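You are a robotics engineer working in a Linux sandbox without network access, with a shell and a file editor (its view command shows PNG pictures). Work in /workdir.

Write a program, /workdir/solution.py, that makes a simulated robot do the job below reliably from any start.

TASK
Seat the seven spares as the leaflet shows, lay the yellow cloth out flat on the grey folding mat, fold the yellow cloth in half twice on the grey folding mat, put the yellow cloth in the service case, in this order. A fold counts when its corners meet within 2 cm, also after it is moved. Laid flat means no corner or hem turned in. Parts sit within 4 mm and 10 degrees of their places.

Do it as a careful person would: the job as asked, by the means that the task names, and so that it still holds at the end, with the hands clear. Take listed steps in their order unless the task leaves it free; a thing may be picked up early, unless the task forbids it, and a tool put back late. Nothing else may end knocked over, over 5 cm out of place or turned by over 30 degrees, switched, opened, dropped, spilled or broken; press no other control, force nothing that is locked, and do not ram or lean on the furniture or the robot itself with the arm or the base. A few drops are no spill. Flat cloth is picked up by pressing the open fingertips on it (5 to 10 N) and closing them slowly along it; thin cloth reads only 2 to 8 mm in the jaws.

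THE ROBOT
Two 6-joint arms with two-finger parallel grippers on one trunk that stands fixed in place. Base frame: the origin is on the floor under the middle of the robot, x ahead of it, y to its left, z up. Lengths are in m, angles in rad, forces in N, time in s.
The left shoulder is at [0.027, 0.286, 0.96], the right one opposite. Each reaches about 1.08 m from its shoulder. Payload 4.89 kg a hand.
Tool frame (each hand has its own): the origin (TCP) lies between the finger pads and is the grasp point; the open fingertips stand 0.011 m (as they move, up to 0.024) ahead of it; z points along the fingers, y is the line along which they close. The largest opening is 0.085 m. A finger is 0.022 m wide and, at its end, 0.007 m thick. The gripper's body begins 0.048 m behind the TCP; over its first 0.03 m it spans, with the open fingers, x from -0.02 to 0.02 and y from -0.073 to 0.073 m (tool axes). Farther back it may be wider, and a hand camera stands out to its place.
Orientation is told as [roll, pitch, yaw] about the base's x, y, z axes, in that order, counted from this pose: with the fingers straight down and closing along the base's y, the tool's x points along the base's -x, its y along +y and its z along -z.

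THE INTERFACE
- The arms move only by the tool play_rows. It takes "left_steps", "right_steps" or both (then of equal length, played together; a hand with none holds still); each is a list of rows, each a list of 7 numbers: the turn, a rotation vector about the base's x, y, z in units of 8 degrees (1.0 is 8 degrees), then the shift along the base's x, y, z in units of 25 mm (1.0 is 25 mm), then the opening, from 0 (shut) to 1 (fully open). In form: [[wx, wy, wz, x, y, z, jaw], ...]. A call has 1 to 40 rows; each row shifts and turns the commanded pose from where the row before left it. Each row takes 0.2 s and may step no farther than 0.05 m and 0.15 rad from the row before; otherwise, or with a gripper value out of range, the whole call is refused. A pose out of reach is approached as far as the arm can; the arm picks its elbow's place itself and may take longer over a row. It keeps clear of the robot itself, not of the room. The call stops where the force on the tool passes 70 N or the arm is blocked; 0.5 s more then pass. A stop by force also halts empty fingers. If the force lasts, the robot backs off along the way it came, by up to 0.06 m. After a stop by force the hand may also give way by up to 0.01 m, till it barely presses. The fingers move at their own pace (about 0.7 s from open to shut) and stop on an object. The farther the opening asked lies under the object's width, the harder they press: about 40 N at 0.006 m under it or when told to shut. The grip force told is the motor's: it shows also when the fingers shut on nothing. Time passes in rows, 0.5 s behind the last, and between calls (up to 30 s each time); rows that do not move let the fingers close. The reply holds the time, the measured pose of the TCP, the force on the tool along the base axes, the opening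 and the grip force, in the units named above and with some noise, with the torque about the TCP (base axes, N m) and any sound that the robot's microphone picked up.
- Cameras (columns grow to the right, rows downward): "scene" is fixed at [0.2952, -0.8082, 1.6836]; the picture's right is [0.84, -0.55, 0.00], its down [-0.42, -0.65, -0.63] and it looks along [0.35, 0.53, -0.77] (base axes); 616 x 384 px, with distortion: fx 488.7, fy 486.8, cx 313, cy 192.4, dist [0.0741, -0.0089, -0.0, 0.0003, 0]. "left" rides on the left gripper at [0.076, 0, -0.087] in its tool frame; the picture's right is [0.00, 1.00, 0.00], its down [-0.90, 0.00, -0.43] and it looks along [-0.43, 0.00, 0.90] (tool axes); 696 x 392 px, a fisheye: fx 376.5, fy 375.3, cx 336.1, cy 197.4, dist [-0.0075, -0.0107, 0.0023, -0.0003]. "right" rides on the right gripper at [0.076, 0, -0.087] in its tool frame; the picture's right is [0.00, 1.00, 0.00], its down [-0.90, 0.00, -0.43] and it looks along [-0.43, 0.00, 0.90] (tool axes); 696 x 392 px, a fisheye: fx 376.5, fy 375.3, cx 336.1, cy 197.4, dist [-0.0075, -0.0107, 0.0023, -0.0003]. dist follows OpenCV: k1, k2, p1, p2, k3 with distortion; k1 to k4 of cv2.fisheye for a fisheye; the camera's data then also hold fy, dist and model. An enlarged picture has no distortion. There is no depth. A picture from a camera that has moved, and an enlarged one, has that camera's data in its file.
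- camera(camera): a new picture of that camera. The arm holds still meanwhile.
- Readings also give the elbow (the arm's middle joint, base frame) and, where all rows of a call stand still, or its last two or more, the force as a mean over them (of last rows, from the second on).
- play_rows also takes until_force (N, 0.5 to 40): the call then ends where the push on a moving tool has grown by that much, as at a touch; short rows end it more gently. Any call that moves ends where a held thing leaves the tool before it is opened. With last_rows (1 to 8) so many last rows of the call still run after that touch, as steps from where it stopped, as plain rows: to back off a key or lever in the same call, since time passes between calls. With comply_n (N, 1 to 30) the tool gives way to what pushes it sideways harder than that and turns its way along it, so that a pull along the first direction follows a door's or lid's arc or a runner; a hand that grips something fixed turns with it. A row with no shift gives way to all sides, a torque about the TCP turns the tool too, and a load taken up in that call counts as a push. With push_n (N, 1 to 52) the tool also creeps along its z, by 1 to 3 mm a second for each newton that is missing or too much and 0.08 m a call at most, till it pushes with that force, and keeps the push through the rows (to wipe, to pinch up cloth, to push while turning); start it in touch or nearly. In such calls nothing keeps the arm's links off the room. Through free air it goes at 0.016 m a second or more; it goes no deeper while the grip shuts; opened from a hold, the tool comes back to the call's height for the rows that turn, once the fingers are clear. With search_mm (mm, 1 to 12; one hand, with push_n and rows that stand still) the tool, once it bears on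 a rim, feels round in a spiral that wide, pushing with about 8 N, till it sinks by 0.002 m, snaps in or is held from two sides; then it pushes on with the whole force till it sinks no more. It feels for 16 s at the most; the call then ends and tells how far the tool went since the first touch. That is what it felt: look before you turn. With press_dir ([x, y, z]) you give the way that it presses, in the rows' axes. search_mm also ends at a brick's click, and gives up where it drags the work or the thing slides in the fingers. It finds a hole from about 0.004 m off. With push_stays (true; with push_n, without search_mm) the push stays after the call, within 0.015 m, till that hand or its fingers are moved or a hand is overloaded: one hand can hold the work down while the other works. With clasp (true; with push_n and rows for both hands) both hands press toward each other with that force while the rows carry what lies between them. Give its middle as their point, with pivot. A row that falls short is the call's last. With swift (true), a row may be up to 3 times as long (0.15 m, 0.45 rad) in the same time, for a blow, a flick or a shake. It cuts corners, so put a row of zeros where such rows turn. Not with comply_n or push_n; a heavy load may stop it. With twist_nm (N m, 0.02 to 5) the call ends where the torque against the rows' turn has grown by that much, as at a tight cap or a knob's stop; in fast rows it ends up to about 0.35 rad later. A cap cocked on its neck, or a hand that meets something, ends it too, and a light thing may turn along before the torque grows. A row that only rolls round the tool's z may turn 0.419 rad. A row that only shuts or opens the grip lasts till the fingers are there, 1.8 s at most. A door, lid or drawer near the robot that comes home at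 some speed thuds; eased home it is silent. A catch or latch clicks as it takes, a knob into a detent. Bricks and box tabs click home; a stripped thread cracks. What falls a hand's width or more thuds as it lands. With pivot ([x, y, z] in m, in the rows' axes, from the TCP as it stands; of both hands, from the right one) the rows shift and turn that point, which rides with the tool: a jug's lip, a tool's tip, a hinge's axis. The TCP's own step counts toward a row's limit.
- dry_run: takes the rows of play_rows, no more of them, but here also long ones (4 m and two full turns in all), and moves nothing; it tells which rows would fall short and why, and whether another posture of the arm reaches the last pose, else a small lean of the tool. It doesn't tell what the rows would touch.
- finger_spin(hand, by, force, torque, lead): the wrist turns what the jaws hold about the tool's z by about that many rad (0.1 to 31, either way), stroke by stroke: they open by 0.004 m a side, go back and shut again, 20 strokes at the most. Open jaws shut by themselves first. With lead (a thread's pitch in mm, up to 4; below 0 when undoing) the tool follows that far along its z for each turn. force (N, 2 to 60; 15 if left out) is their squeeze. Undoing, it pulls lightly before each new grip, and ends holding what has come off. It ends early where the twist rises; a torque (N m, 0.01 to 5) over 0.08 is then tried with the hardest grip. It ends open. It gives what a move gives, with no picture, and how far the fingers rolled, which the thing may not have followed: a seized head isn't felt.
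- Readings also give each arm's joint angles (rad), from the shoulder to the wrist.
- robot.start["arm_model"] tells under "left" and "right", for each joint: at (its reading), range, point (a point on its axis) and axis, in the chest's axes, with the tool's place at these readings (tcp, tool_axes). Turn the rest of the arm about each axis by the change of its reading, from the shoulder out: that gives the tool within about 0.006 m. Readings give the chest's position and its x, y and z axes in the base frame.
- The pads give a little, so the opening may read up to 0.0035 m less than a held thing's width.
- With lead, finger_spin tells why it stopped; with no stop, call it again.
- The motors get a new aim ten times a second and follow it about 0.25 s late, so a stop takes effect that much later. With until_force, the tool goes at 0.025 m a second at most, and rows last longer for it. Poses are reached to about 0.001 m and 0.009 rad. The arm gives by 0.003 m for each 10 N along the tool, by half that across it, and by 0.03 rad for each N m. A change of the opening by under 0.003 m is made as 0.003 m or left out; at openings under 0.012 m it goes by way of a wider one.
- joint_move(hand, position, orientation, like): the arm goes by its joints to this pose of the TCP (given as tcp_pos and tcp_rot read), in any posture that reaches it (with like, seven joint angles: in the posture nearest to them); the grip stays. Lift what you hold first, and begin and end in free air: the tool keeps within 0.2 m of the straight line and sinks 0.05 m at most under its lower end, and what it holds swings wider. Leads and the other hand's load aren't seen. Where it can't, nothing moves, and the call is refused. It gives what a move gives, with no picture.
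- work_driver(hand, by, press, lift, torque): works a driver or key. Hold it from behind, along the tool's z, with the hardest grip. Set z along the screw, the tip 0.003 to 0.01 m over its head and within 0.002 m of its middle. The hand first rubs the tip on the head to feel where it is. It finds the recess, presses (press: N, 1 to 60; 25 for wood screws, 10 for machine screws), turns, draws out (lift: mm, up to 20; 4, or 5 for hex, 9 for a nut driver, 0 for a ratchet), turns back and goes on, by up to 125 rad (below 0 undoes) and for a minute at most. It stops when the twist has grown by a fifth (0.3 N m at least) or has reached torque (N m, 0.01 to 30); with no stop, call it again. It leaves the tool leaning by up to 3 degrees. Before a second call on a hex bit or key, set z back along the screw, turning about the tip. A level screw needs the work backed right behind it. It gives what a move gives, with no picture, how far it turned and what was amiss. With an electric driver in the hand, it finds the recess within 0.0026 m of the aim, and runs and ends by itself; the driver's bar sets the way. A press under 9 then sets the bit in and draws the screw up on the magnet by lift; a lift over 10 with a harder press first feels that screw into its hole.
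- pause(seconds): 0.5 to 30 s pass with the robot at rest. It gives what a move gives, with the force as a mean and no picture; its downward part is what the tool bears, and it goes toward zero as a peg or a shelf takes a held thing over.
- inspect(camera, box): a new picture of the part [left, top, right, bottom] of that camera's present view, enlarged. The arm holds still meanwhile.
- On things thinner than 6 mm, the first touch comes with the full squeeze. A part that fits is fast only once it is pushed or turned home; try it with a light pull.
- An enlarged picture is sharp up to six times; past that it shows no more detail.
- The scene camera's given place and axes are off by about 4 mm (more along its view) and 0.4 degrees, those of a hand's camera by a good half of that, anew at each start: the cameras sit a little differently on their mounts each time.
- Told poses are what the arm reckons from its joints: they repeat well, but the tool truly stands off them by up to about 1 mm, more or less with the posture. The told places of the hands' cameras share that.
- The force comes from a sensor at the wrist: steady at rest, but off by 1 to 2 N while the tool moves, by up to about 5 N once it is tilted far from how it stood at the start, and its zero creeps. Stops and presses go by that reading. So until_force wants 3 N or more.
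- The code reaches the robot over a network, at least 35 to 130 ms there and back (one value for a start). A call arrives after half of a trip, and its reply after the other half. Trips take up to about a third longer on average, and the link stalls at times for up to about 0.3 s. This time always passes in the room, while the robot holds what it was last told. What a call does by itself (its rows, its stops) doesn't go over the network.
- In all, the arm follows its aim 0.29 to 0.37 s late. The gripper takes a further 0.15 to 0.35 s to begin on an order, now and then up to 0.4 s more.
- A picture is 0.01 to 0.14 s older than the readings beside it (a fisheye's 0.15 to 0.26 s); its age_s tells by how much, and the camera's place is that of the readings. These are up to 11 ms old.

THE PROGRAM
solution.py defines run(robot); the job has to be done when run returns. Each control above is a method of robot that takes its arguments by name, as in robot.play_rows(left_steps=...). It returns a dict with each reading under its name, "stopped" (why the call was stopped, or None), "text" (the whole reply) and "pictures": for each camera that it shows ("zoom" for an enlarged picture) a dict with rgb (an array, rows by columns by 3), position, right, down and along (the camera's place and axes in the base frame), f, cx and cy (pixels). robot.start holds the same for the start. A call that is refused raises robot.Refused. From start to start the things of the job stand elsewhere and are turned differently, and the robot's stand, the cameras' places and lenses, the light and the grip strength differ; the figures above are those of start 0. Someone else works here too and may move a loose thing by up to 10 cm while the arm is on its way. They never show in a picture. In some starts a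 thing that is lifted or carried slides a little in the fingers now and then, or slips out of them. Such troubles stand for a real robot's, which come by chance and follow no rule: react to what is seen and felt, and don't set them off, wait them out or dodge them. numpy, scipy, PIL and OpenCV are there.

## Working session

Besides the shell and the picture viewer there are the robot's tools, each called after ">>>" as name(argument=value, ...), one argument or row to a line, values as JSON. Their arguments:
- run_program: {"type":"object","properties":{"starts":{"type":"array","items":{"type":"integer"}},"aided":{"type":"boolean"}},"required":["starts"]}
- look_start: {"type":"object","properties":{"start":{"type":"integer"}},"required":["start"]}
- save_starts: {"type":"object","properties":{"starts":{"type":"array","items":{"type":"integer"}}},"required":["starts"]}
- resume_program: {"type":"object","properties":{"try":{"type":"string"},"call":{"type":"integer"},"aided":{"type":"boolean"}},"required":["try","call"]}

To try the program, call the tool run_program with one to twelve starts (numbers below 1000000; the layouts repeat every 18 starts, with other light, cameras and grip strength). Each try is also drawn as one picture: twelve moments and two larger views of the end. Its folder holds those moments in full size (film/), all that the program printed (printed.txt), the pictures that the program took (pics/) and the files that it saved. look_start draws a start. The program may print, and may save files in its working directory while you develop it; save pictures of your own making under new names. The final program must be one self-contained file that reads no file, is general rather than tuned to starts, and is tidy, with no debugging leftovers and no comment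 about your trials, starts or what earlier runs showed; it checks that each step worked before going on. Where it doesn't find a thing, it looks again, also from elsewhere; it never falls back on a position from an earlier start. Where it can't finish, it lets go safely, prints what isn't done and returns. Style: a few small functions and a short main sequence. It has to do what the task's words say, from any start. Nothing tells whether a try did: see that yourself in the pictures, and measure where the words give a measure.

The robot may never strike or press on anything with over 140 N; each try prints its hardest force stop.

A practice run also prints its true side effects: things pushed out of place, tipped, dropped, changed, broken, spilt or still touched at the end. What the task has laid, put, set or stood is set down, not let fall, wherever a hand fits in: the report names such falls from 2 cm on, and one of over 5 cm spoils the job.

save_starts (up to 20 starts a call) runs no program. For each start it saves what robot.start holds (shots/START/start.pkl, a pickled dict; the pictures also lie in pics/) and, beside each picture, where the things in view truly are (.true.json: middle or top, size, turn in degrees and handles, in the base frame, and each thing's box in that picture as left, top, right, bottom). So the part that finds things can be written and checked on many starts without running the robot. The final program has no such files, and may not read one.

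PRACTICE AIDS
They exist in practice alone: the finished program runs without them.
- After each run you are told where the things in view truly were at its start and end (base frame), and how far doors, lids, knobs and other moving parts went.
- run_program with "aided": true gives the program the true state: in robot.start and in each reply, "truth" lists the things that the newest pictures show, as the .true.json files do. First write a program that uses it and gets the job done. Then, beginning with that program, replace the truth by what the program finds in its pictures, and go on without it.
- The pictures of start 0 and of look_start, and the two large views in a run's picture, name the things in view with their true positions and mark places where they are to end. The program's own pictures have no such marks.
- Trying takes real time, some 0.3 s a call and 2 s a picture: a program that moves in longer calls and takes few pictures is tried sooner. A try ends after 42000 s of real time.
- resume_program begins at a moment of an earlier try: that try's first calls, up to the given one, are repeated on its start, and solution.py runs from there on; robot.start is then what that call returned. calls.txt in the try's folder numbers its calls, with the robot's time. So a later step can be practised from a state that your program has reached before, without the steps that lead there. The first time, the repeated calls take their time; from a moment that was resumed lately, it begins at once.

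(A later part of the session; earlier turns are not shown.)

View /tmp/a.png

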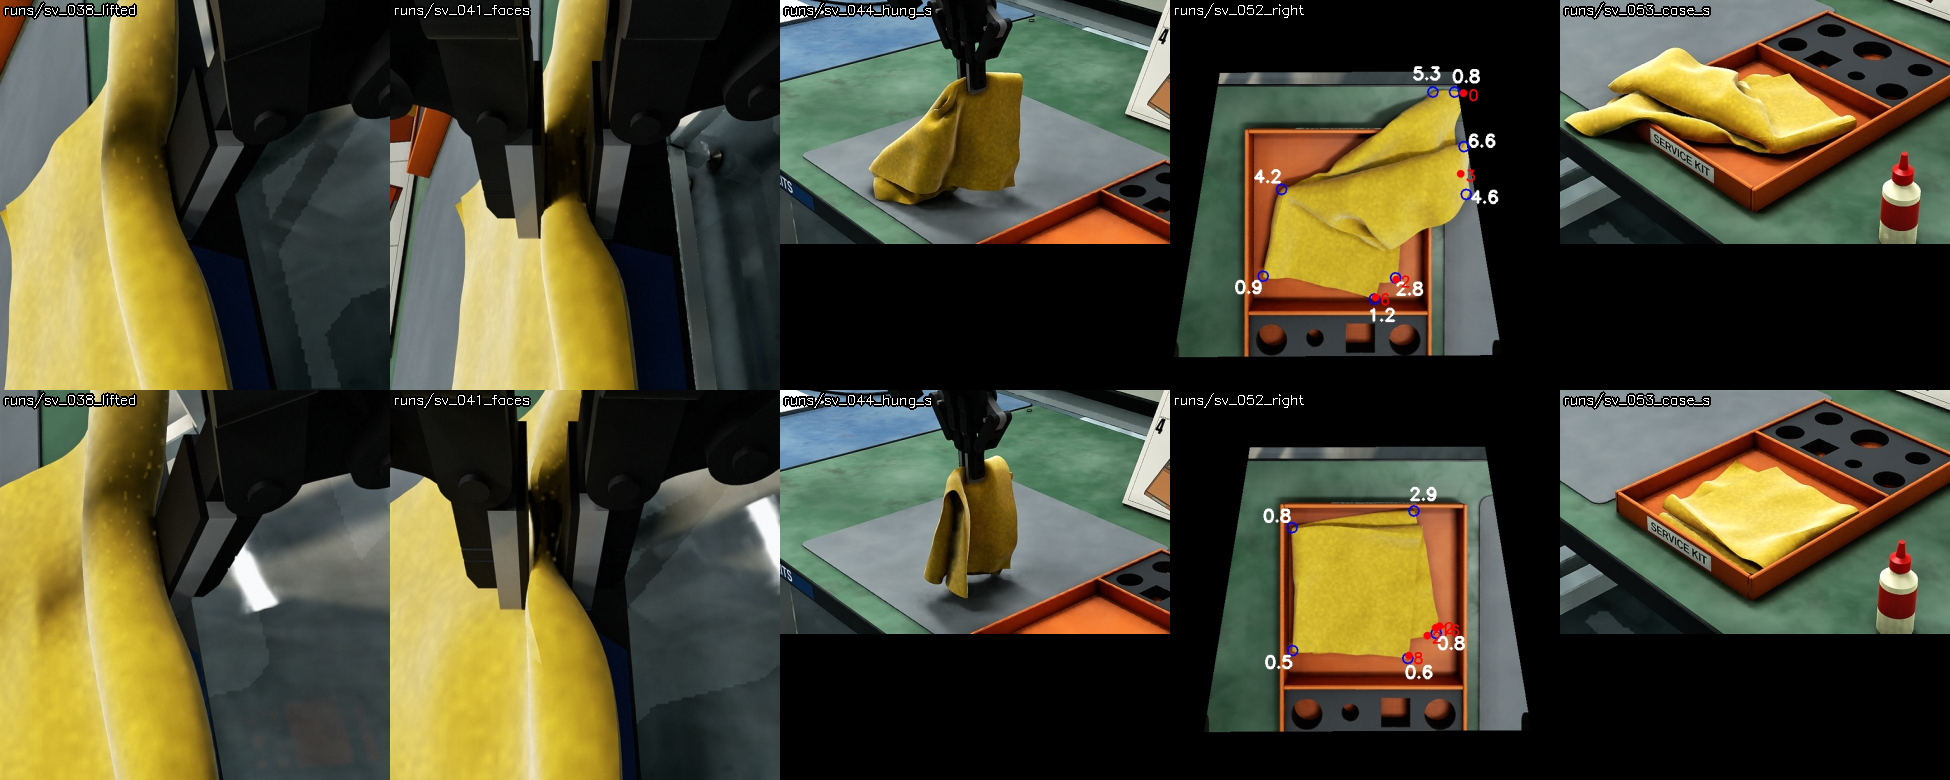

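```bash
cd /workdir; cat src/f_fold.py
```

```text
# ---------------------------------------------------------------- folding and stowing the cloth

def drape(arms, scene, grips):
    """Lift the cloth by the ridge that both hands hold, so that its halves hang together, and draw it down toward the left."""
    span = grips['left'][0].at - grips['right'][0].at
    start = grips['right'][0].at + span / 2
    end = np.array([scene.brink - overhang(scene) + norm(span) / 2 + 0.009, scene.mat[1] + np.clip(0.03 - 0.3 * scene.mat[1], -0.005, 0.03)])

    def ridge(middle, turn):
        return {hand: (Tip(middle + SIDE[hand] * norm(span) / 2 * along(turn), along(turn + 90)), turn, pitch)
                for hand, (_, _, pitch) in grips.items()}

    crease = ridge(end, 0)
    arms.move(fingers(ridge(start, heading(span)), 0, 0.15, step=0.015), fingers(crease, 0.195, 0.15, 0, 25), step=0.02)
    arms.say('up', *HANDS)  #D
    if has_cloth(arms, *HANDS):
        path = (0.175, 0.135, 25), (0.127, 0.1, 25), (0.09, 0.068, 25), (0.055, 0.04, 32), (0.023, 0.014, 45)
        arms.move(*[fingers(crease, inside, z, 0, slant) for inside, z, slant in path], step=0.015)
        arms.say('draped', *HANDS)  #D
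        arms.move(fingers(crease, 0.023, 0.014, 0.04, 45, n=4), each(HANDS, 5), fingers(crease, -0.014, 0.014, 0.04, 45, n=5),
                  each(HANDS, 3), fingers(crease, -0.014, 0.06, 0.04, 20))


def fold_once(arms, scene, cloth):
    """Fold the flat cloth along its middle line from far to near; its near end comes to lie just over the table's edge."""
    near_right, far_right, far_left, near_left = corners_of(cloth)
    far, near = (far_right + far_left) / 2, (near_right + near_left) / 2
    yaw = heading(far - near)
    pitch = lean('left', np.r_[far - 0.011 * along(yaw), MAT_TOP + 0.06], yaw, level=True)[0]
    grips = dict(left=(hem_at(far, near, 0.04), yaw, pitch), right=(hem_at(far, near, 0.96), yaw, pitch))
    if gather(arms, grips):
        drape(arms, scene, grips)


def fold_again(arms, scene, cloth):
    """Take both layers of the doubled cloth's near end by their faces and lay them on its far end."""
    near_right, far_right, far_left, near_left = corners_of(cloth)
    grip = hem_grip(near_left[1] - P.crease, near_right[1] + 0.016)
    slant = take_faces(arms, scene, grip)
    if slant:
        edge, shift, end = scene.brink, far_right[1] - near_right[1], far_right[0] - P.short
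        middle, last = (edge + end) / 2, least_slant(grip, end, shift, -20)
        path = ((edge + 0.012, 0.035, slant), (edge + 0.05, 0.08, 0.6 * slant), (middle, 0.1, 0.2 * slant),
                (middle + 0.055, 0.075, last / 3), (end - 0.02, 0.04, 0.7 * last), (end, 0.014, last))
        arms.move(*[on_hem(grip, *pose, 0, shift * (pose[0] - edge) / (end - edge)) for pose in path], step=0.012)
        arms.say('over', *HANDS)  #D
        if SNAP: snap(arms, 'right', np.r_[end, grip['right'][0], 0.75], 0.05, 'over')  #D
        arms.move(each(HANDS, w=0.06), each(HANDS, 3), each(HANDS, 3, by=[0, 0, 0.05]))


def press_crease(arms, scene, cloth):
    """Press the round second crease flat, which also draws the halves level."""
    stand_by(arms, 'right', scene)
    for part, opening in P.press:
        tip = hem_at(*corners_of(cloth)[[3, 0]], part)
        over = dict(p=[*tip.at - P.inside * tip.out, MAT_TOP + 0.012 + tip_ahead(opening)], yaw=heading(-tip.out), w=opening)
        hover(arms, {'left': dict(over, p=np.add(over['p'], [0, 0, -0.02]))})
        arms.go('left', over, step=0.008)
        arms.move(each(['left'], 8), push_n=P.pn)
        arms.say('pressed', 'left')  #D
        if SNAP: sideview(arms, np.r_[tip.at + [0.03, 0], 0.75], 'press', 0.08); truth_gaps(arms)  #D
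        arms.move(each(['left'], 2, by=[0, 0, 0.03]))


def draw_out(arms, scene, cloth):
    """Pinch the folded cloth at its closed corner, where no layer can slip, and draw its second crease out over the table's edge."""
    stand_by(arms, 'right', scene)
    corners = corners_of(cloth)
    out = unit(corners[3] - corners[1])
    tip = Tip(cloth.outline[(cloth.outline @ out).argmax()], out)
    way = corners[3, 0] - scene.brink + P.out
    grip = {'left': (tip, heading(out) - 90)}
    goal = {'left': (Tip(tip.at + [-way, P.side * way], along(135)), 45)}
    if pinch(arms, grip, P.bite, P.thick):
        if SNAP: snap(arms, 'left', np.r_[tip.at, 0.755], 0.06, 'held'); truth_gaps(arms); sideview(arms, np.r_[cloth.outline.mean(0), 0.75], 'held', 0.1)  #D
        arms.move(fingers(goal, P.bite - P.back, 0.013), step=0.015)
        arms.say('drawn', 'left')  #D
        if SNAP: snap(arms, 'left', arms.pos('left') - [0, 0, 0.02], 0.06, 'drawn'); truth_gaps(arms)  #D
        arms.move(fingers(goal, P.bite - P.back - 0.04, 0.013, 0.045, n=4), each(goal, 3), each(goal, 3, by=[0, 0, 0.05]))


def stow(arms, scene, cloth):
    """Take all layers of the second crease by their faces, draw the cloth over the case's wall and lay it in the large compartment."""
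    stand_by(arms, 'left', scene)
    scene.case = find_case(arms, scene.filled, scene.case)
    grip = {'right': (corners_of(cloth)[[0, 3], 1].mean(), 0, 1)}
    goal = {'right': (Tip(placed([-0.059, -P.end], scene.case), along(scene.case[2] - 90)), scene.case[2])}
    slant = take_faces(arms, scene, grip, P.most)
    if not slant:
        return
    arms.move(on_hem(grip, scene.brink + 0.025, 0.06, slant), on_hem(grip, scene.brink + 0.06, 0.145, 0), step=0.015)
    arms.move(fingers(goal, 0.26, 0.14), step=0.02)
    arms.say('hung', 'right')  #D
    if SNAP: sideview(arms, arms.pos('right') - [0, 0, 0.06], 'hung', 0.12)  #D
    arms.move(fingers(goal, 0.19, 0.085, 0, P.slant), fingers(goal, 0.06, 0.06, 0, P.slant), fingers(goal, 0.008, 0.035, 0, P.slant, step=0.01), step=0.015)
    arms.move(fingers(goal, 0, P.low, 0, P.slant), step=0.005, until_force=5)
    arms.say('stowed', 'right')  #D
    if SNAP: snap(arms, 'right', arms.pos('right') - [0, 0, 0.02], 0.05, 'stowed')  #D
    arms.move(each(goal, w=0.03), each(goal, 4), each(goal, 6, by=[*0.02 * goal['right'][0].out, 0.06]))


def stow_corner(arms, scene, cloth):
    stand_by(arms, 'left', scene)
    corners = corners_of(cloth)
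    out = unit(corners[3] - corners[1])
    tip = Tip(cloth.outline[(cloth.outline @ out).argmax()], out)
    grip = {'right': (tip, heading(out) - 90)}
    goal = {'right': (Tip(placed([-0.059 - P.fin, P.fin], scene.case), along(scene.case[2] + 135)), scene.case[2] + 45)}
    if pinch(arms, grip, P.bite, P.thick):
        arms.move(fingers(grip, 0.05, 0.06), fingers(grip, 0.1, 0.14), fingers(grip, 0.15, 0.21), step=0.015)
        arms.say('hung', 'right'); sideview(arms, arms.pos('right') - [0, 0, 0.11], 'hung', 0.13); truth_gaps(arms)
        arms.move(fingers(goal, P.lay_path[0][0], 0.21), step=0.02)
        for inside, z, slant in P.lay_path:
            arms.move(fingers(goal, inside, z, 0, slant), step=0.012)
            arms.say('lay', 'right'); sideview(arms, np.r_[placed([-0.059, 0], scene.case), 0.8], 'lay', 0.14); truth_gaps(arms)
        arms.move(each(goal, w=0.03), each(goal, 4), each(goal, 6, by=[*0.01 * goal['right'][0].out, 0.06]))


def has_shape(cloth, deep, across, slack=0.012):
    """Whether the cloth covers just the rectangle that it should: layers that are out of line stand out of it."""
    misses = sides_of(corners_of(cloth)) - [deep, across, deep, across]
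    log('   SHAPE', (misses * 1000).round(1), 'fill %.3f' % (cloth.area * CLOTH ** 2 / (across * deep)))  #D
    return abs(misses).max() < slack and cloth.area * CLOTH ** 2 > (deep - slack) * (across - slack)


def folds_seen(cloth, scene):
    """How often the cloth lies neatly folded: 0, 1 or 2 times on the mat, 3 for twice in the case; None if in no such way."""
    if cloth.area < 0.4 and abs(local(cloth.outline, scene.case) + [0.059, 0]).max() < 0.095:
        return 3 if has_shape(cloth, 0.14, 0.14, 0.02) else None
    if cloth.area < 0.4:
        return 2 if in_place(cloth, scene) and has_shape(cloth, 0.14, 0.14) else None
    if cloth.area < 0.7:
        ready = abs(scene.brink - corners_of(cloth)[[0, 3], 0] - overhang(scene)).max() < 0.01
        return 1 if has_shape(cloth, 0.276, 0.139) and ready else None
    return 0 if lies_flat(cloth, scene) else None


def pack_cloth(arms, scene):
    """Flatten, fold twice and stow the cloth. A step that changed nothing is repeated; after one that spoilt it, all begins anew."""
    at = placed([0, 0.28], scene.mat)
    for _ in range(P.rounds):
        cloth, stage = flatten(arms, scene, at), 0
        log('FLAT', arms.n, round(arms.reading['clock'])); truth_gaps(arms)  #D
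        for _ in range(7):
            (fold_once, fold_again, stow)[stage](arms, scene, cloth)
            release(arms)
            cloth = find_cloth(arms, scene, placed(*[([-0.1, -0.05], scene.mat), ([-0.03, -0.05], scene.mat), ([-0.059, 0], scene.case)][stage]))
            seen, at = folds_seen(cloth, scene), cloth.outline.mean(0)
            log(('FOLD1', 'FOLD2', 'STOW')[stage], seen, arms.n, round(arms.reading['clock'])); truth_gaps(arms)  #D
            if SNAP: sideview(arms, np.r_[at, 0.75], 'f%d' % stage, 0.15 if stage == 0 else 0.1)  #D
            close_up(arms, cloth, [[0, 1], [1], [2]][stage], 'c%d' % stage)  #D
            if seen is None and cloth.area < (0.62, 0.34, 0)[stage] and P.force: seen = stage + 1  #D
            if seen not in (stage, stage + 1):
                break
            if seen == 3:
                return
            stage = seen
    raise Unfinished('the cloth could not be folded and stowed')
SNAP = 2; P = SimpleNamespace(most=65, lift=0.007, rounds=1, force=1, hang=0.018, hang17=0.008, brink=0.35, turns=2, corner=0.021, lay=0, bite=0.032, thick=0.005, fin=0.075, lay_path=[(0.21, 0.18, 20), (0.15, 0.135, 20), (0.09, 0.08, 20), (0.035, 0.015, 20)], out=0.018, press=[(0.5, 0.08), (0.5, 0.02)], inside=0.008, pn=10, side=1, back=0.004, slant=25, low=0.012, raised=0.005, crease=0.022, short=0.023, end=0.05)  #D


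def truth_gaps(arms):  #D
    for t in arms.thing('yellow cloth'):  #D
        C = np.array(t['own_corners']); P = (0, 1), (2, 3), (1, 2), (3, 0), (0, 2), (1, 3)  #D
        log('   GAPS', [round(norm(C[i] - C[j]) * 1000) for i, j in P], '2d', [round(norm((C[i] - C[j])[:2]) * 1000) for i, j in P], 'z', ((C[:, 2] - 0.743) * 1000).round(), t['lies_open'])  #D


def close_up(arms, cloth, ks, tag):  #D
    h = 'left' if arms.pos('left')[2] > arms.pos('right')[2] else 'right'  #D
    for k in ks:  #D
        at = corners_of(cloth)[k]; pic = arms.look(h, np.r_[at, 0.748], 0.05)  #D
        pickle.dump((pic, at, corners_of(cloth), arms.thing('yellow cloth')), open('cu_%03d_%s_%d.pkl' % (arms.n, tag, k), 'wb'))  #D
```

```bash
cd /workdir; cat src/e_flat.py
```

```text
# ---------------------------------------------------------------- handling the cloth

BITE = 0.037
CAP = [1e9]  #D


def cloth_place(scene):
    """Where the flat cloth's middle is to be: on the mat, a little toward where both arms reach best."""
    return scene.mat[:2] + [np.clip(0.3 * (0.6 - scene.mat[0]), -0.012, 0.012), 0]


def far_yaws(scene):
    """The hands' yaws at the far hem. Where the right one must lean, its camera is turned away from the case."""
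    return dict(left=-90, right=90 if reaches('right', np.r_[cloth_place(scene) + [0.12, -0.085], TABLE + 0.05], 90, 6) else -90)


def finger_goal(hand, inside, z, opening, slant, tip, yaw, pitch=0):
    """The goal with the outer fingertip inside a tip of the cloth, the lower one z over the mat and the hand slanted outward.
    The slant gives way to the trunk and to the arm's reach."""
    side = np.sign(along(yaw + 90) @ tip.out)
    out = side * along(yaw + 90)
    if (slant * out)[0] < -5:
        slant = np.clip(slant, *np.array([-1, 1]) * np.interp(tip.at[0] - inside * out[0], [0.37, 0.47], [18, 45]))
    toward = np.sign(along(yaw) @ (tip.at - ARM_ROOT[hand][:2]))
    slants = np.linspace(slant, np.clip(slant, -10, 10), 20)
    for pitch, slant in [(pitch, less) for less in slants] + [(pitch + toward * more, slants[-1]) for more in range(51)]:
        frame = axes(yaw, pitch, -side * slant)
        middle = tip.at - out * (inside + opening / 2 * np.cos(np.radians(slant)))
        rise = z + (opening / 2 + 0.007) * abs(frame[2, 1]) + 0.008 * abs(frame[2, 0])
        point = np.r_[middle, MAT_TOP + rise] - frame[:, 2] * tip_ahead(opening)
        if reaches(hand, point + [0, 0, 0.025], yaw, pitch, -side * slant):
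            break
    return dict(p=point, yaw=yaw, tilt=(pitch, -side * slant), w=opening)


def fingers(grips, inside, z, opening=0, slant=0, **leg):
    """A leg of finger goals for grips, which give each hand its tip, its yaw and perhaps a pitch."""
    return {**{hand: finger_goal(hand, inside, z, opening, slant, *grip) for hand, grip in grips.items()}, **leg}


def each(hands, n=None, **goal):
    return {**dict.fromkeys(hands, goal), 'n': n} if n else dict.fromkeys(hands, goal)


def has_cloth(arms, *hands):
    return all(arms.jaw[hand] == 0 and arms.width(hand) > 0.0009 for hand in hands)


def hand_yaw(hand, tip, usual, scene):
    """The yaw that closes the fingers most nearly across a tip, near the usual one, and what it costs in awkwardness."""
    points = obstacles(scene)

    def cost(yaw):
        pitch = abs(lean(hand, np.r_[tip.at, MAT_TOP + 0.05], yaw, level=True)[0])
        room = clearance(tip.at - 0.015 * tip.out, yaw, 0.042, MAT_TOP, scene)
        camera = norm(points - [*tip.at - 0.076 * along(yaw), TABLE + 0.11 - 0.0015 * pitch]).min()
        return (abs(wrap(yaw - 90 - heading(tip.out), 180)) / 30 + max(0, abs(yaw - usual) - 75) / 30 + max(0, pitch - 20) / 5
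                + 9 * (room < 0.003 or camera < 0.035 or tip.at[0] < scene.brink + 0.015))

    yaws = -35 * SIDE[hand] + wrap(heading(tip.out) + np.arange(0, 360, 15) + 35 * SIDE[hand])
    return min((cost(yaw), yaw) for yaw in yaws if abs(yaw + 35 * SIDE[hand]) < 145)[::-1]


def hover(arms, goals):
    """Bring hands from wherever they are to 5 cm over their goals; tells whether they got there."""
    far = {hand: norm((arms.pos(hand) - goal['p'])[:2]) > 0.06 for hand, goal in goals.items()}
    rise = {hand: dict(by=[0, 0, max(0, TABLE + 0.06 + 0.1 * far[hand] - arms.pos(hand)[2])]) for hand in goals}
    high = [{hand: dict(goals[hand], by=[0, 0, 0.14]) for hand in goals if far[hand]}] * any(far.values())
    return arms.move(rise, *high, {hand: dict(goal, by=[0, 0, 0.05]) for hand, goal in goals.items()})


def close_along(arms, hands, *legs):
    """Press the fingertips on the cloth and shut them along it by way of the legs."""
    arms.move(each(hands, 4), *legs, each(hands, w=0), push_n=7)
    if arms.reading['stopped']:
        arms.move(each(hands, w=0), push_n=7)


def pinch(arms, grips, bite=BITE, thick=0.0012):
    """Pinch the cloth at its edge: one finger presses on it while the other, down on the mat, ploughs the edge up against that one."""
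    def jaws(opening, z=0.003, **leg):
        slant = min(17, np.degrees(thick / (opening + 0.007)))
        return fingers(empty, bite - opening, z, opening, slant, **leg)

    wide = bite + 0.003
    for _ in range(3):
        empty = {hand: grip for hand, grip in grips.items() if not has_cloth(arms, hand)}
        if not hover(arms, jaws(wide)):
            return False
        empty = {hand: (edge_near(arms, hand, tip), yaw) for hand, (tip, yaw) in empty.items()}
        if any(tip is None for tip, _ in empty.values()):
            return False
        arms.move(jaws(wide, 0.03))
        arms.move(jaws(wide, 0.009, step=0.005), jaws(wide, step=0.0021), until_force=8)
        if any(arms.pos(hand)[2] > goal['p'][2] + 0.012 for hand, goal in jaws(wide).items()):
            log('   LANDED HIGH')  #D
            arms.move(each(empty, 2, by=[0, 0, 0.04]))
            return False
        close_along(arms, empty, *[jaws(opening, n=2) for opening in np.linspace(wide, 0.015, 4)[1:]])
        arms.say('shut', *empty)  #D
        arms.move(each(empty, 2, by=[0, 0, 0.02 if thick < 0.002 else 0.01]))
        arms.say('pinch', *empty)  #D
        if has_cloth(arms, *grips):
            return True
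    return False


def gather(arms, grips):
    """Pinch up a ridge of cloth across each tip; tells whether all hands hold one.
    The fingertips come down toward the hems, to sweep a curled one outward."""
    def at(back, z, **leg):
        moved = {hand: (tip._replace(at=tip.at + back * unit(middle - tip.at)), *rest) for hand, (tip, *rest) in empty.items()}
        return fingers(moved, -0.021, z, 0.042, **leg)

    middle = np.mean([tip.at for tip, *_ in grips.values()], 0)
    for _ in range(3):
        empty = {hand: grip for hand, grip in grips.items() if not has_cloth(arms, hand)}
        if not hover(arms, at(0, 0.004)):
            return False
        arms.move(at(0.015, 0.022, step=0.015), at(0.015, 0.012, n=2), at(0.003, 0.005, n=4), at(0, 0.004, n=1), until_force=15)
        close_along(arms, empty, each(empty, 7, w=0.014))
        arms.move(each(empty, 3, by=[0, 0, 0.02]))
        arms.say('gathered', *empty)  #D
        if has_cloth(arms, *grips):
            return True
    return False


def release(arms):
    """Lower whatever holds the cloth to the table, open it and lift it clear."""
    for hand in HANDS:
        if arms.jaw[hand] == 0:
            if has_cloth(arms, hand) and arms.pos(hand)[2] > TABLE + 0.05:
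                arms.go(hand, dict(p=[*arms.pos(hand)[:2], TABLE + 0.04]), step=0.005, until_force=4)
            arms.go(hand, dict(w=0.04), dict(by=[0, 0, 0.06]))


def visit(arms, scene, tips):
    """For each tip that can be got at, a grip of the nearer hand, with the other one out of its way."""
    for tip in sorted(tips, key=lambda tip: (tip.at[1] > scene.mat[1] - 0.05, heading(tip.out))):
        hand = 'left' if tip.at[1] > scene.mat[1] - 0.05 else 'right'
        yaw, cost = hand_yaw(hand, tip._replace(at=tip.at + 0.01 * tip.out), arms.angles(hand)[0], scene)
        log('   visit', hand, tip.at, round(heading(tip.out)), round(tip.flaw * 1000), round(yaw), round(cost, 1))  #D
        if cost < 6:
            stand_by(arms, HANDS[hand == 'left'], scene)
            yield {hand: (tip, yaw)}, tip.flaw


def iron(arms, grip, depth):
    """Pin the cloth with one finger, skim outward with the other and press it down on what is turned up."""
    def spread(opening, z=0.002, skim=0.004, **leg):
        return fingers(grip, pin - opening, z, opening, -np.degrees(skim / (opening + 0.007)), **leg)

    pin = np.clip(depth + 0.04, 0.06, 0.09)
    if hover(arms, spread(0.016)):
        arms.move(spread(0.016, 0.015, step=0.02), spread(0.016, n=3))
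        strokes = [spread(opening, n=3) for opening in np.linspace(0.016, pin - 0.012, 5)[1:]]
        arms.move(each(grip, 3), *strokes, each(grip, 2), spread(pin - 0.012, skim=0, n=4), each(grip, 3), push_n=6)
        arms.move(each(grip, 3, by=[0, 0, 0.05]))


def uncurl(arms, grip, height, pile=0):
    """Bend a raised corner the other way: press its tip down and push it back a little, so that the cloth behind it arches.
    The inner finger stands higher by the pile of further layers under it."""
    def at(more, z, opening=0.026, **leg):
        return fingers(grip, inside + more, z + pile / 2, opening, np.degrees(pile / (opening + 0.007)), **leg)

    inside, push = 0.004 - 0.6 * height, np.clip(height, 0.007, 0.012)
    if hover(arms, at(0.02, 0)):
        arms.move(at(0.02, 0.02, n=2), at(0.016, 0.012, n=2), at(0.002, 0.005, n=4), at(0, 0.004, n=1))
        arms.move(each(grip, 4), at(push, 0.003, 0.026 - push, n=4), each(grip, 4), push_n=6)
        arms.move(each(grip, 3, by=[0, 0, 0.05]))


# ---------------------------------------------------------------- laying the cloth flat

def trail(arms, scene, hand):
    """Let the cloth hang from one hand and draw it out along the mat; tells whether it is still held."""
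    def at(y, z):
        return dict(p=[scene.mat[0] - 0.03, scene.mat[1] + y, z], yaw=0)

    here = arms.pos(hand)
    arms.go(hand, dict(p=[*(here[:2] + at(-0.12, 0)['p'][:2]) / 2, TABLE + 0.36]), at(-0.17, TABLE + 0.43), step=0.04)
    if has_cloth(arms, hand):
        arms.go(hand, at(-0.05, TABLE + 0.36), at(0.22, TABLE + 0.08), at(0.28, TABLE + 0.035), step=0.035)
    arms.say('trailed', hand)  #D
    return has_cloth(arms, hand)


def lay(arms, scene, by_corners):
    """Spread the cloth between both hands, let it hang before the table, draw it over the edge onto the mat and let go."""
    start, span = (arms.pos('left') + arms.pos('right'))[:2] / 2, (arms.pos('left') - arms.pos('right'))[:2]
    yaws = dict(left=-90, right=90) if by_corners else far_yaws(scene)
    width, turn = norm(span), wrap(heading(span) - 90)
    edge, (x, y) = scene.brink, cloth_place(scene)

    def both(x, z, y=y, skew=0):
        return {hand: dict(p=[*[x, y] + side * along(90 + skew) * width / 2, TABLE + z], yaw=yaws[hand]) for hand, side in SIDE.items()}

    legs = []
    for part in 0.25, 0.5, 0.75, 1:
        at = start + part * ([edge + 0.1, y] - start)
        legs.append(both(at[0], min(0.34, 0.06 + 0.4 * part), at[1], (1 - part) * turn))
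        for hand in HANDS:
            legs[-1][hand]['yaw'] += (1 - part) * (arms.angles(hand)[0] - yaws[hand])
    arms.move(*legs, step=0.04)
    log('   span before %.3f' % width)  #D
    width = max(width, 0.3) if by_corners else width + 0.015
    arms.move(both(edge + 0.1, 0.34), step=0.005, until_force=3)
    arms.say('taut', *HANDS)  #D
    width = arms.pos('left')[1] - arms.pos('right')[1] - 0.005
    log('   span %.3f' % width)  #D
    if has_cloth(arms, *HANDS):
        arms.move(both(edge - 0.04, 0.33), both(edge - 0.04, 0.14))
        arms.move(both(edge + 0.05, 0.08 if by_corners else 0.1), step=0.04)
    if by_corners:
        end, short = x + CLOTH / 2 - np.clip((CLOTH - width) / 2, 0.012, 0.035), both(x + 0.035, 0.05)
        yaws = dict(left=-45, right=45)
        arms.move(dict(short, step=0.035), both(end, 0.04), step=0.02)
    else:
        hems = {hand: (Tip(np.array([x + CLOTH / 2, y + side * width / 2]), along(0)), yaws[hand]) for hand, side in SIDE.items()}
        arms.move(fingers(hems, 0.1, 0.08, step=0.03), fingers(hems, BITE, 0.05, step=0.015))
        arms.move(each(HANDS, w=OPEN), each(HANDS, 3), each(HANDS, 3, by=[0.02, 0, 0.02]))
    arms.say('laid', *HANDS)  #D


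def overhang(scene):
    """How far a hem is to stand out over the table's edge; less where the trunk leaves no room to slant the hands."""
    return P.hang if scene.brink > 0.35 else P.hang17


def hem_grip(left, right):
    """Each hand's y, pitch and camera side on the near hem: the wrists keep apart, and away from the left shoulder."""
    splay, away = np.clip(200 * (0.2 - left + right), 0, 25), np.clip(150 * (left - 0.12), 0, 15)
    return dict(left=(left, splay - away, 1), right=(right, splay + away, -1))


def on_hem(grip, x, z, slant, opening=0, shift=0, **leg):
    """A leg with the hands closing along x and slanted toward the robot, the nearer fingertips at x and z over the table."""
    cos, sin = along(slant)
    for hand, (y, pitch, side) in grip.items():
        yaw, roll = -90 * side, slant * side
        tip = [x, y + shift, TABLE + z] + opening / 2 * np.array([cos, 0, sin]) - 0.011 * abs(along(pitch)[1]) * np.array([sin, 0, -cos])
        leg[hand] = dict(p=tip - tip_ahead(opening) * axes(yaw, pitch, roll)[:, 2], yaw=yaw, tilt=(pitch, roll), w=opening)
    return leg


def least_slant(grip, x, shift, wanted):
    """The slant nearest to the wanted one with which both hands reach x."""
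    return next((slant for slant in range(wanted, 50) if all(reaches(hand, goal['p'], goal['yaw'], *goal['tilt'])
                                                             for hand, goal in on_hem(grip, x, 0.04, slant, 0, shift).items())), 50)


def take_faces(arms, scene, grip, most=45):
    """Scoop up the edge that overhangs the table and grip it by its faces, which does not crease it.
    Gives the hands' slant, or None if they do not all hold it."""
    def at(x, z, opening=0.06, **leg):
        return on_hem(grip, scene.brink + x, max(z, 0.004 - opening * along(slant)[1] + 0.002 * (slant > 20)), slant, opening, **leg)

    hover(arms, on_hem(grip, scene.brink, 0.03, 0, 0.06))
    for slant in range(most, 0, -5):
        if arms.can(at(-0.043, 0.03), at(-0.043, -0.024)):
            break
    arms.move(at(-0.043, 0.03), at(-0.043, -0.024), step=0.025)
    arms.move(at(-0.012, -0.024), step=0.012, until_force=8)
    arms.move(at(-0.008, -0.009, n=3), at(-0.003, 0.002, n=3), at(0, P.lift, n=2))
    if SNAP > 1: [snap(arms, h, np.r_[scene.brink, grip[h][0], 0.75], 0.05, 'lifted') for h in grip]; truth_gaps(arms)  #D
    arms.move(at(0, P.lift, 0.03, n=4), at(0, P.lift, 0.014, n=4), at(0, P.lift, 0.004, n=1), each(grip, w=0), each(grip, 2))
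    arms.say('faces%d' % slant, *grip)  #D
    if SNAP: [snap(arms, h, np.r_[scene.brink, grip[h][0], 0.75], 0.05, 'faces') for h in grip]; truth_gaps(arms)  #D
    if has_cloth(arms, *grip):
        return slant
    arms.move(at(0, P.lift, n=4), each(grip, 3), at(-0.012, -0.012), at(-0.043, -0.012), at(-0.043, 0.05), step=0.02)
    return None


def slide_out(arms, scene, hems, hang):
    """Press on the cloth just inside two places of its hem and push them out over the table's edge; gives them as then seen."""
    span, middle = hems['left'].at - hems['right'].at, (hems['left'].at + hems['right'].at) / 2
    goal = np.array([scene.brink - hang, np.clip(middle[1], scene.mat[1] - 0.01, scene.mat[1] + 0.03)])
    pitches = hem_grip(goal[1] + norm(span) / 2, goal[1] - norm(span) / 2)

    def grips(part):
        pose = np.r_[middle + part * (goal - middle), (1 - part) * (heading(span) - 90)]
        return {hand: (Tip(placed([0, side * norm(span) / 2], pose), along(pose[2] + 180)), pose[2] - 90 * side, pitches[hand][1])
                for hand, side in SIDE.items()}

    if not hover(arms, fingers(grips(0), 0.025, 0.004, 0.016)):
        return None
    arms.move(fingers(grips(0), 0.025, 0.015, 0.016, step=0.02), fingers(grips(0), 0.025, 0.004, 0.016, n=3))
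    arms.move(each(HANDS, 4), *[fingers(grips(part), 0.025, 0.004, 0.016, step=0.015) for part in (1 / 3, 2 / 3, 1)], each(HANDS, 2), push_n=5)
    arms.say('slid', *HANDS)  #D
    arms.move(each(HANDS, 3, by=[0, 0, 0.06]))
    seen = {hand: edge_near(arms, hand, tip, lowest=True) for hand, (tip, *_) in grips(1).items()}
    log('   overhang', [tip and round((scene.brink - tip.at[0]) * 1000) for tip in seen.values()], [[round((scene.brink - c[0]) * 1000), round((c[2] - 0.741) * 1000)] for t in arms.thing('yellow cloth') for c in t['own_corners'] if c[0] < scene.brink + 0.05])  #D
    return seen if all(seen.values()) else None


def turn_over(arms, scene, hems):
    """Take the near hem by its faces, let the cloth hang before the table and draw it onto the mat, other side up."""
    edge, hang, (x, y) = scene.brink, overhang(scene), cloth_place(scene)
    for goal in hang + 0.002, hang, hang - 0.004, hang - 0.008:
        hems = slide_out(arms, scene, hems, goal)
        if not hems:
            return False
        grip = hem_grip(hems['left'].at[1], hems['right'].at[1])
        slant = all(-0.011 < edge - tip.at[0] - hang < 0.008 for tip in hems.values()) and take_faces(arms, scene, grip)
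        if slant:
            break
    else:
        return False

    def at(x, z, slant=0, **leg):
        return on_hem(grip, x, z, slant, shift=shift, **leg)

    shift, end = y - (grip['left'][0] + grip['right'][0]) / 2, x + CLOTH / 2 - 0.012
    arms.move(on_hem(grip, edge + 0.03, 0.1, slant, step=0.02), at(edge + 0.08, 0.2, slant / 2), at(edge + 0.08, 0.3), step=0.035)
    arms.say('hung', *HANDS)  #D
    if has_cloth(arms, *HANDS):
        arms.move(at(edge - 0.04, 0.29), at(edge - 0.04, 0.12), at(edge + 0.05, 0.08), step=0.04)
    slant = least_slant(grip, end, shift, P.lay)
    arms.move(at(end - 0.06, 0.06, slant, step=0.03), at(end, 0.018, slant), step=0.015)
    arms.say('laid', *HANDS)  #D
    arms.move(each(HANDS, w=0.06), each(HANDS, 3), each(HANDS, 3, by=[0, 0, 0.04]))
    return True


def near_hem(cloth):
    """A place for each hand on a straight hem that faces the robot; None if there is no such hem.
    It is close to a corner that lies open, and leaves one that is turned in free to fall out."""
    ends = []
    for a, b in permutations(cloth.tips, 2):
        span, hem = a.at - b.at, np.roll(cloth.outline, -a.index, 0)[:(b.index - a.index) % len(cloth.outline)]
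        bow = abs(cross(hem - b.at, unit(span))).max()
        if 0.24 < norm(span) < 0.29 and abs(wrap(heading(span) - 90)) < 40 and bow < 0.018 and a.flaw + b.flaw < 5:
            ends.append((a.flaw + b.flaw + bow / 0.008, a.at, b.at))
    if cloth.area > 0.85:
        ends = [(0, *corners_of(cloth)[[3, 0]])]
    if not ends:
        return None
    _, left, right = min(ends, key=lambda end: end[0])
    inside = [P.corner if any(tip.flaw < 2 and norm(tip.at - end) < 0.012 for tip in cloth.tips) else 0.04 for end in (left, right)]
    return dict(left=hem_at(left, right, inside[0] / norm(left - right)), right=hem_at(left, right, 1 - inside[1] / norm(left - right)))


def hem_pair(hems, scene):
    """Grips to pinch the hem at these places, or None if the hands cannot get there."""
    turn = heading(hems['left'].at - hems['right'].at) - 90
    fits = {hand: hand_yaw(hand, tip, far_yaws(scene)[hand] + turn, scene) for hand, tip in hems.items()}
    return {hand: (tip, fits[hand][0]) for hand, tip in hems.items()} if max(cost for _, cost in fits.values()) < 3 else None


def best_pair(cloth, scene, failed):
    """Grips at the two tips most like neighbouring corners, or None."""
    pairs = []
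    for a, b in permutations(cloth.tips, 2):
        span = a.at - b.at
        if 0.18 < norm(span) < 0.3 and abs(wrap(heading(span) - 80)) < 90:
            beyond = cross(span, cloth.outline.mean(0) - b.at) < 0
            first, second = (a, b) if beyond else (b, a)
            hem = np.roll(cloth.outline, -first.index, 0)[:(second.index - first.index) % len(cloth.outline)]
            cost = a.flaw + b.flaw + max(0, abs(norm(span) - CLOTH) - 0.005) / 0.015 + abs(wrap(heading(span) - 90)) / 60
            cost += abs(cross(hem - b.at, unit(span))).max() / 0.015 + 4 * (tries_at(a.at, failed) + tries_at(b.at, failed))
            pairs.append((cost + (not beyond), len(pairs), dict(left=a, right=b), heading(span)))
    for cost, _, tips, way in sorted(pairs)[:4]:
        fits = {hand: hand_yaw(hand, tip, way - 180 * (hand == 'left'), scene) for hand, tip in tips.items()}
        log('   pair %.1f' % cost, tips['left'].at, tips['right'].at, fits)  #D
        if max(cost for _, cost in fits.values()) < 3:
            return {hand: (tip, fits[hand][0]) for hand, tip in tips.items()}
    return None


def best_corner(cloth, scene, last, failed):
    """A grip for one hand at the likeliest corner, far from the last grip if there was one, or None."""
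    grips = []
    for tip in cloth.tips:
        hand = 'left' if tip.at[1] > scene.mat[1] - 0.2 and norm(tip.at - ARM_ROOT['left'][:2]) < norm(tip.at - ARM_ROOT['right'][:2]) + 0.15 else 'right'
        yaw, cost = hand_yaw(hand, tip, 0, scene)
        if cost < 8:
            cost += tip.flaw - sum(norm(tip.at - place) for place in last) / 0.02 + 9 * tries_at(tip.at, failed)
            grips.append((cost, len(grips), {hand: (tip, yaw)}))
    log('   corner', grips and min(grips))  #D
    return min(grips)[2] if grips else None


def neighbour(arms, scene):
    """With the cloth trailing from a corner in the left hand, a grip for the right at the next corner or the hem near it, or None."""
    held = arms.pos('left')[:2]
    cloth = see_cloth(arms, scene, held - [0, 0.2], 'right')
    if cloth is None or norm(cloth.outline - held).max() < 0.3:
        return None
    reach = norm(cloth.outline - held)
    axis, ring = unit(cloth.outline[reach.argmax()] - held), np.flatnonzero(abs(reach - 0.26) < 0.02)
    widest = ring[abs(cross(cloth.outline[ring] - held, axis)).argmax()]
    hem = hem_at(*cloth.outline.take([widest - 8, widest + 8], 0, mode='wrap'), 0.5)._replace(flaw=1.5)
    tip = min([hem] + [tip for tip in cloth.tips if 0.21 < norm(tip.at - held) < 0.28], key=lambda tip: tip.flaw)
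    yaw, cost = hand_yaw('right', tip, heading(held - tip.at), scene)
    log('   neighbour', tip, yaw, cost)  #D
    return {'right': (tip, yaw)} if cost < 4 else None


def in_place(cloth, scene):
    """Whether the cloth lies about square on the mat and within its edges."""
    corners = local(corners_of(cloth), scene.mat)
    return abs(corners).max() < 0.176 and abs(wrap(heading(corners[1] - corners[0]))) < 10


def lies_flat(cloth, scene):
    return in_place(cloth, scene) and abs(sides_of(corners_of(cloth)) - CLOTH - 0.003).max() < 0.011 and not flaws(cloth, 0.018)


def smooth(arms, scene, cloth):
    """Iron out what is turned in on the open cloth and flatten its raised corners; gives the cloth as it then lies."""
    turned_in = flaws(cloth, 0.012, seams(cloth))
    if 0 < len(turned_in) <= 8:
        for job in visit(arms, scene, turned_in):
            iron(arms, *job)
        cloth = find_cloth(arms, scene, cloth_place(scene))
    for _ in range(2):
        raised = [tip for tip in corner_tips(arms, scene, cloth) if tip.flaw > P.raised]
        if not raised:
            break
        for job in visit(arms, scene, raised):
            uncurl(arms, *job)
        cloth = find_cloth(arms, scene, cloth_place(scene))
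    return cloth


def flatten(arms, scene, at):
    """Lay the cloth out flat on the mat: take it up by ever better corners until it is open, then smooth both its sides."""
    last, failed, areas, turns = [], [], [0], 0
    for _ in range(30):
        if arms.reading['clock'] > CAP[0]: break  #D
        cloth = find_cloth(arms, scene, at)
        at = cloth_place(scene)
        if turns and cloth.area > 0.92 and in_place(cloth, scene):
            cloth = smooth(arms, scene, cloth)
            log('SMOOTH', turns, arms.n, round(arms.reading['clock'])); truth_gaps(arms)  #D
            if turns >= P.turns and lies_flat(cloth, scene):
                return cloth
        gaining = cloth.area > 0.5 and (len(areas) < 3 or cloth.area > min(0.9 + 0.2 * (len(areas) > 7), max(areas[:-1]) + 0.04))
        hems = gaining and len(failed) < 2 and near_hem(cloth)
        if hems and scene.brink > P.brink and not failed:
            if turn_over(arms, scene, hems):
                last, areas, turns = [], areas + [cloth.area], turns + 1
            else:
                failed.append(hems['left'].at)
            continue
        hem = hems and cloth.area > 0.85 and hem_pair(hems, scene)
        grips = hem or gaining and best_pair(cloth, scene, failed) or best_corner(cloth, scene, last, failed)
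        if not grips:
            break
        if len(grips) == 1:
            stand_by(arms, HANDS['left' in grips], scene)
        if not pinch(arms, grips):
            failed += [tip.at for hand, (tip, _) in grips.items() if not has_cloth(arms, hand)]
            release(arms)
            stand_by(arms, 'left', scene)
            scene.case = find_case(arms, scene.filled, scene.case)
        elif len(grips) == 2:
            lay(arms, scene, not hem)
            last, failed, areas, turns = [], [], areas + [cloth.area], P.turns if hem else 0
        else:
            last, failed, areas, turns = [arms.pos(hand)[:2] for hand in grips if trail(arms, scene, hand)], [], [0], 0
            grips = has_cloth(arms, 'left') and neighbour(arms, scene)
            if grips and pinch(arms, grips):
                lay(arms, scene, True)
                last = []
        release(arms)
    raise Unfinished('the cloth could not be laid flat')
```

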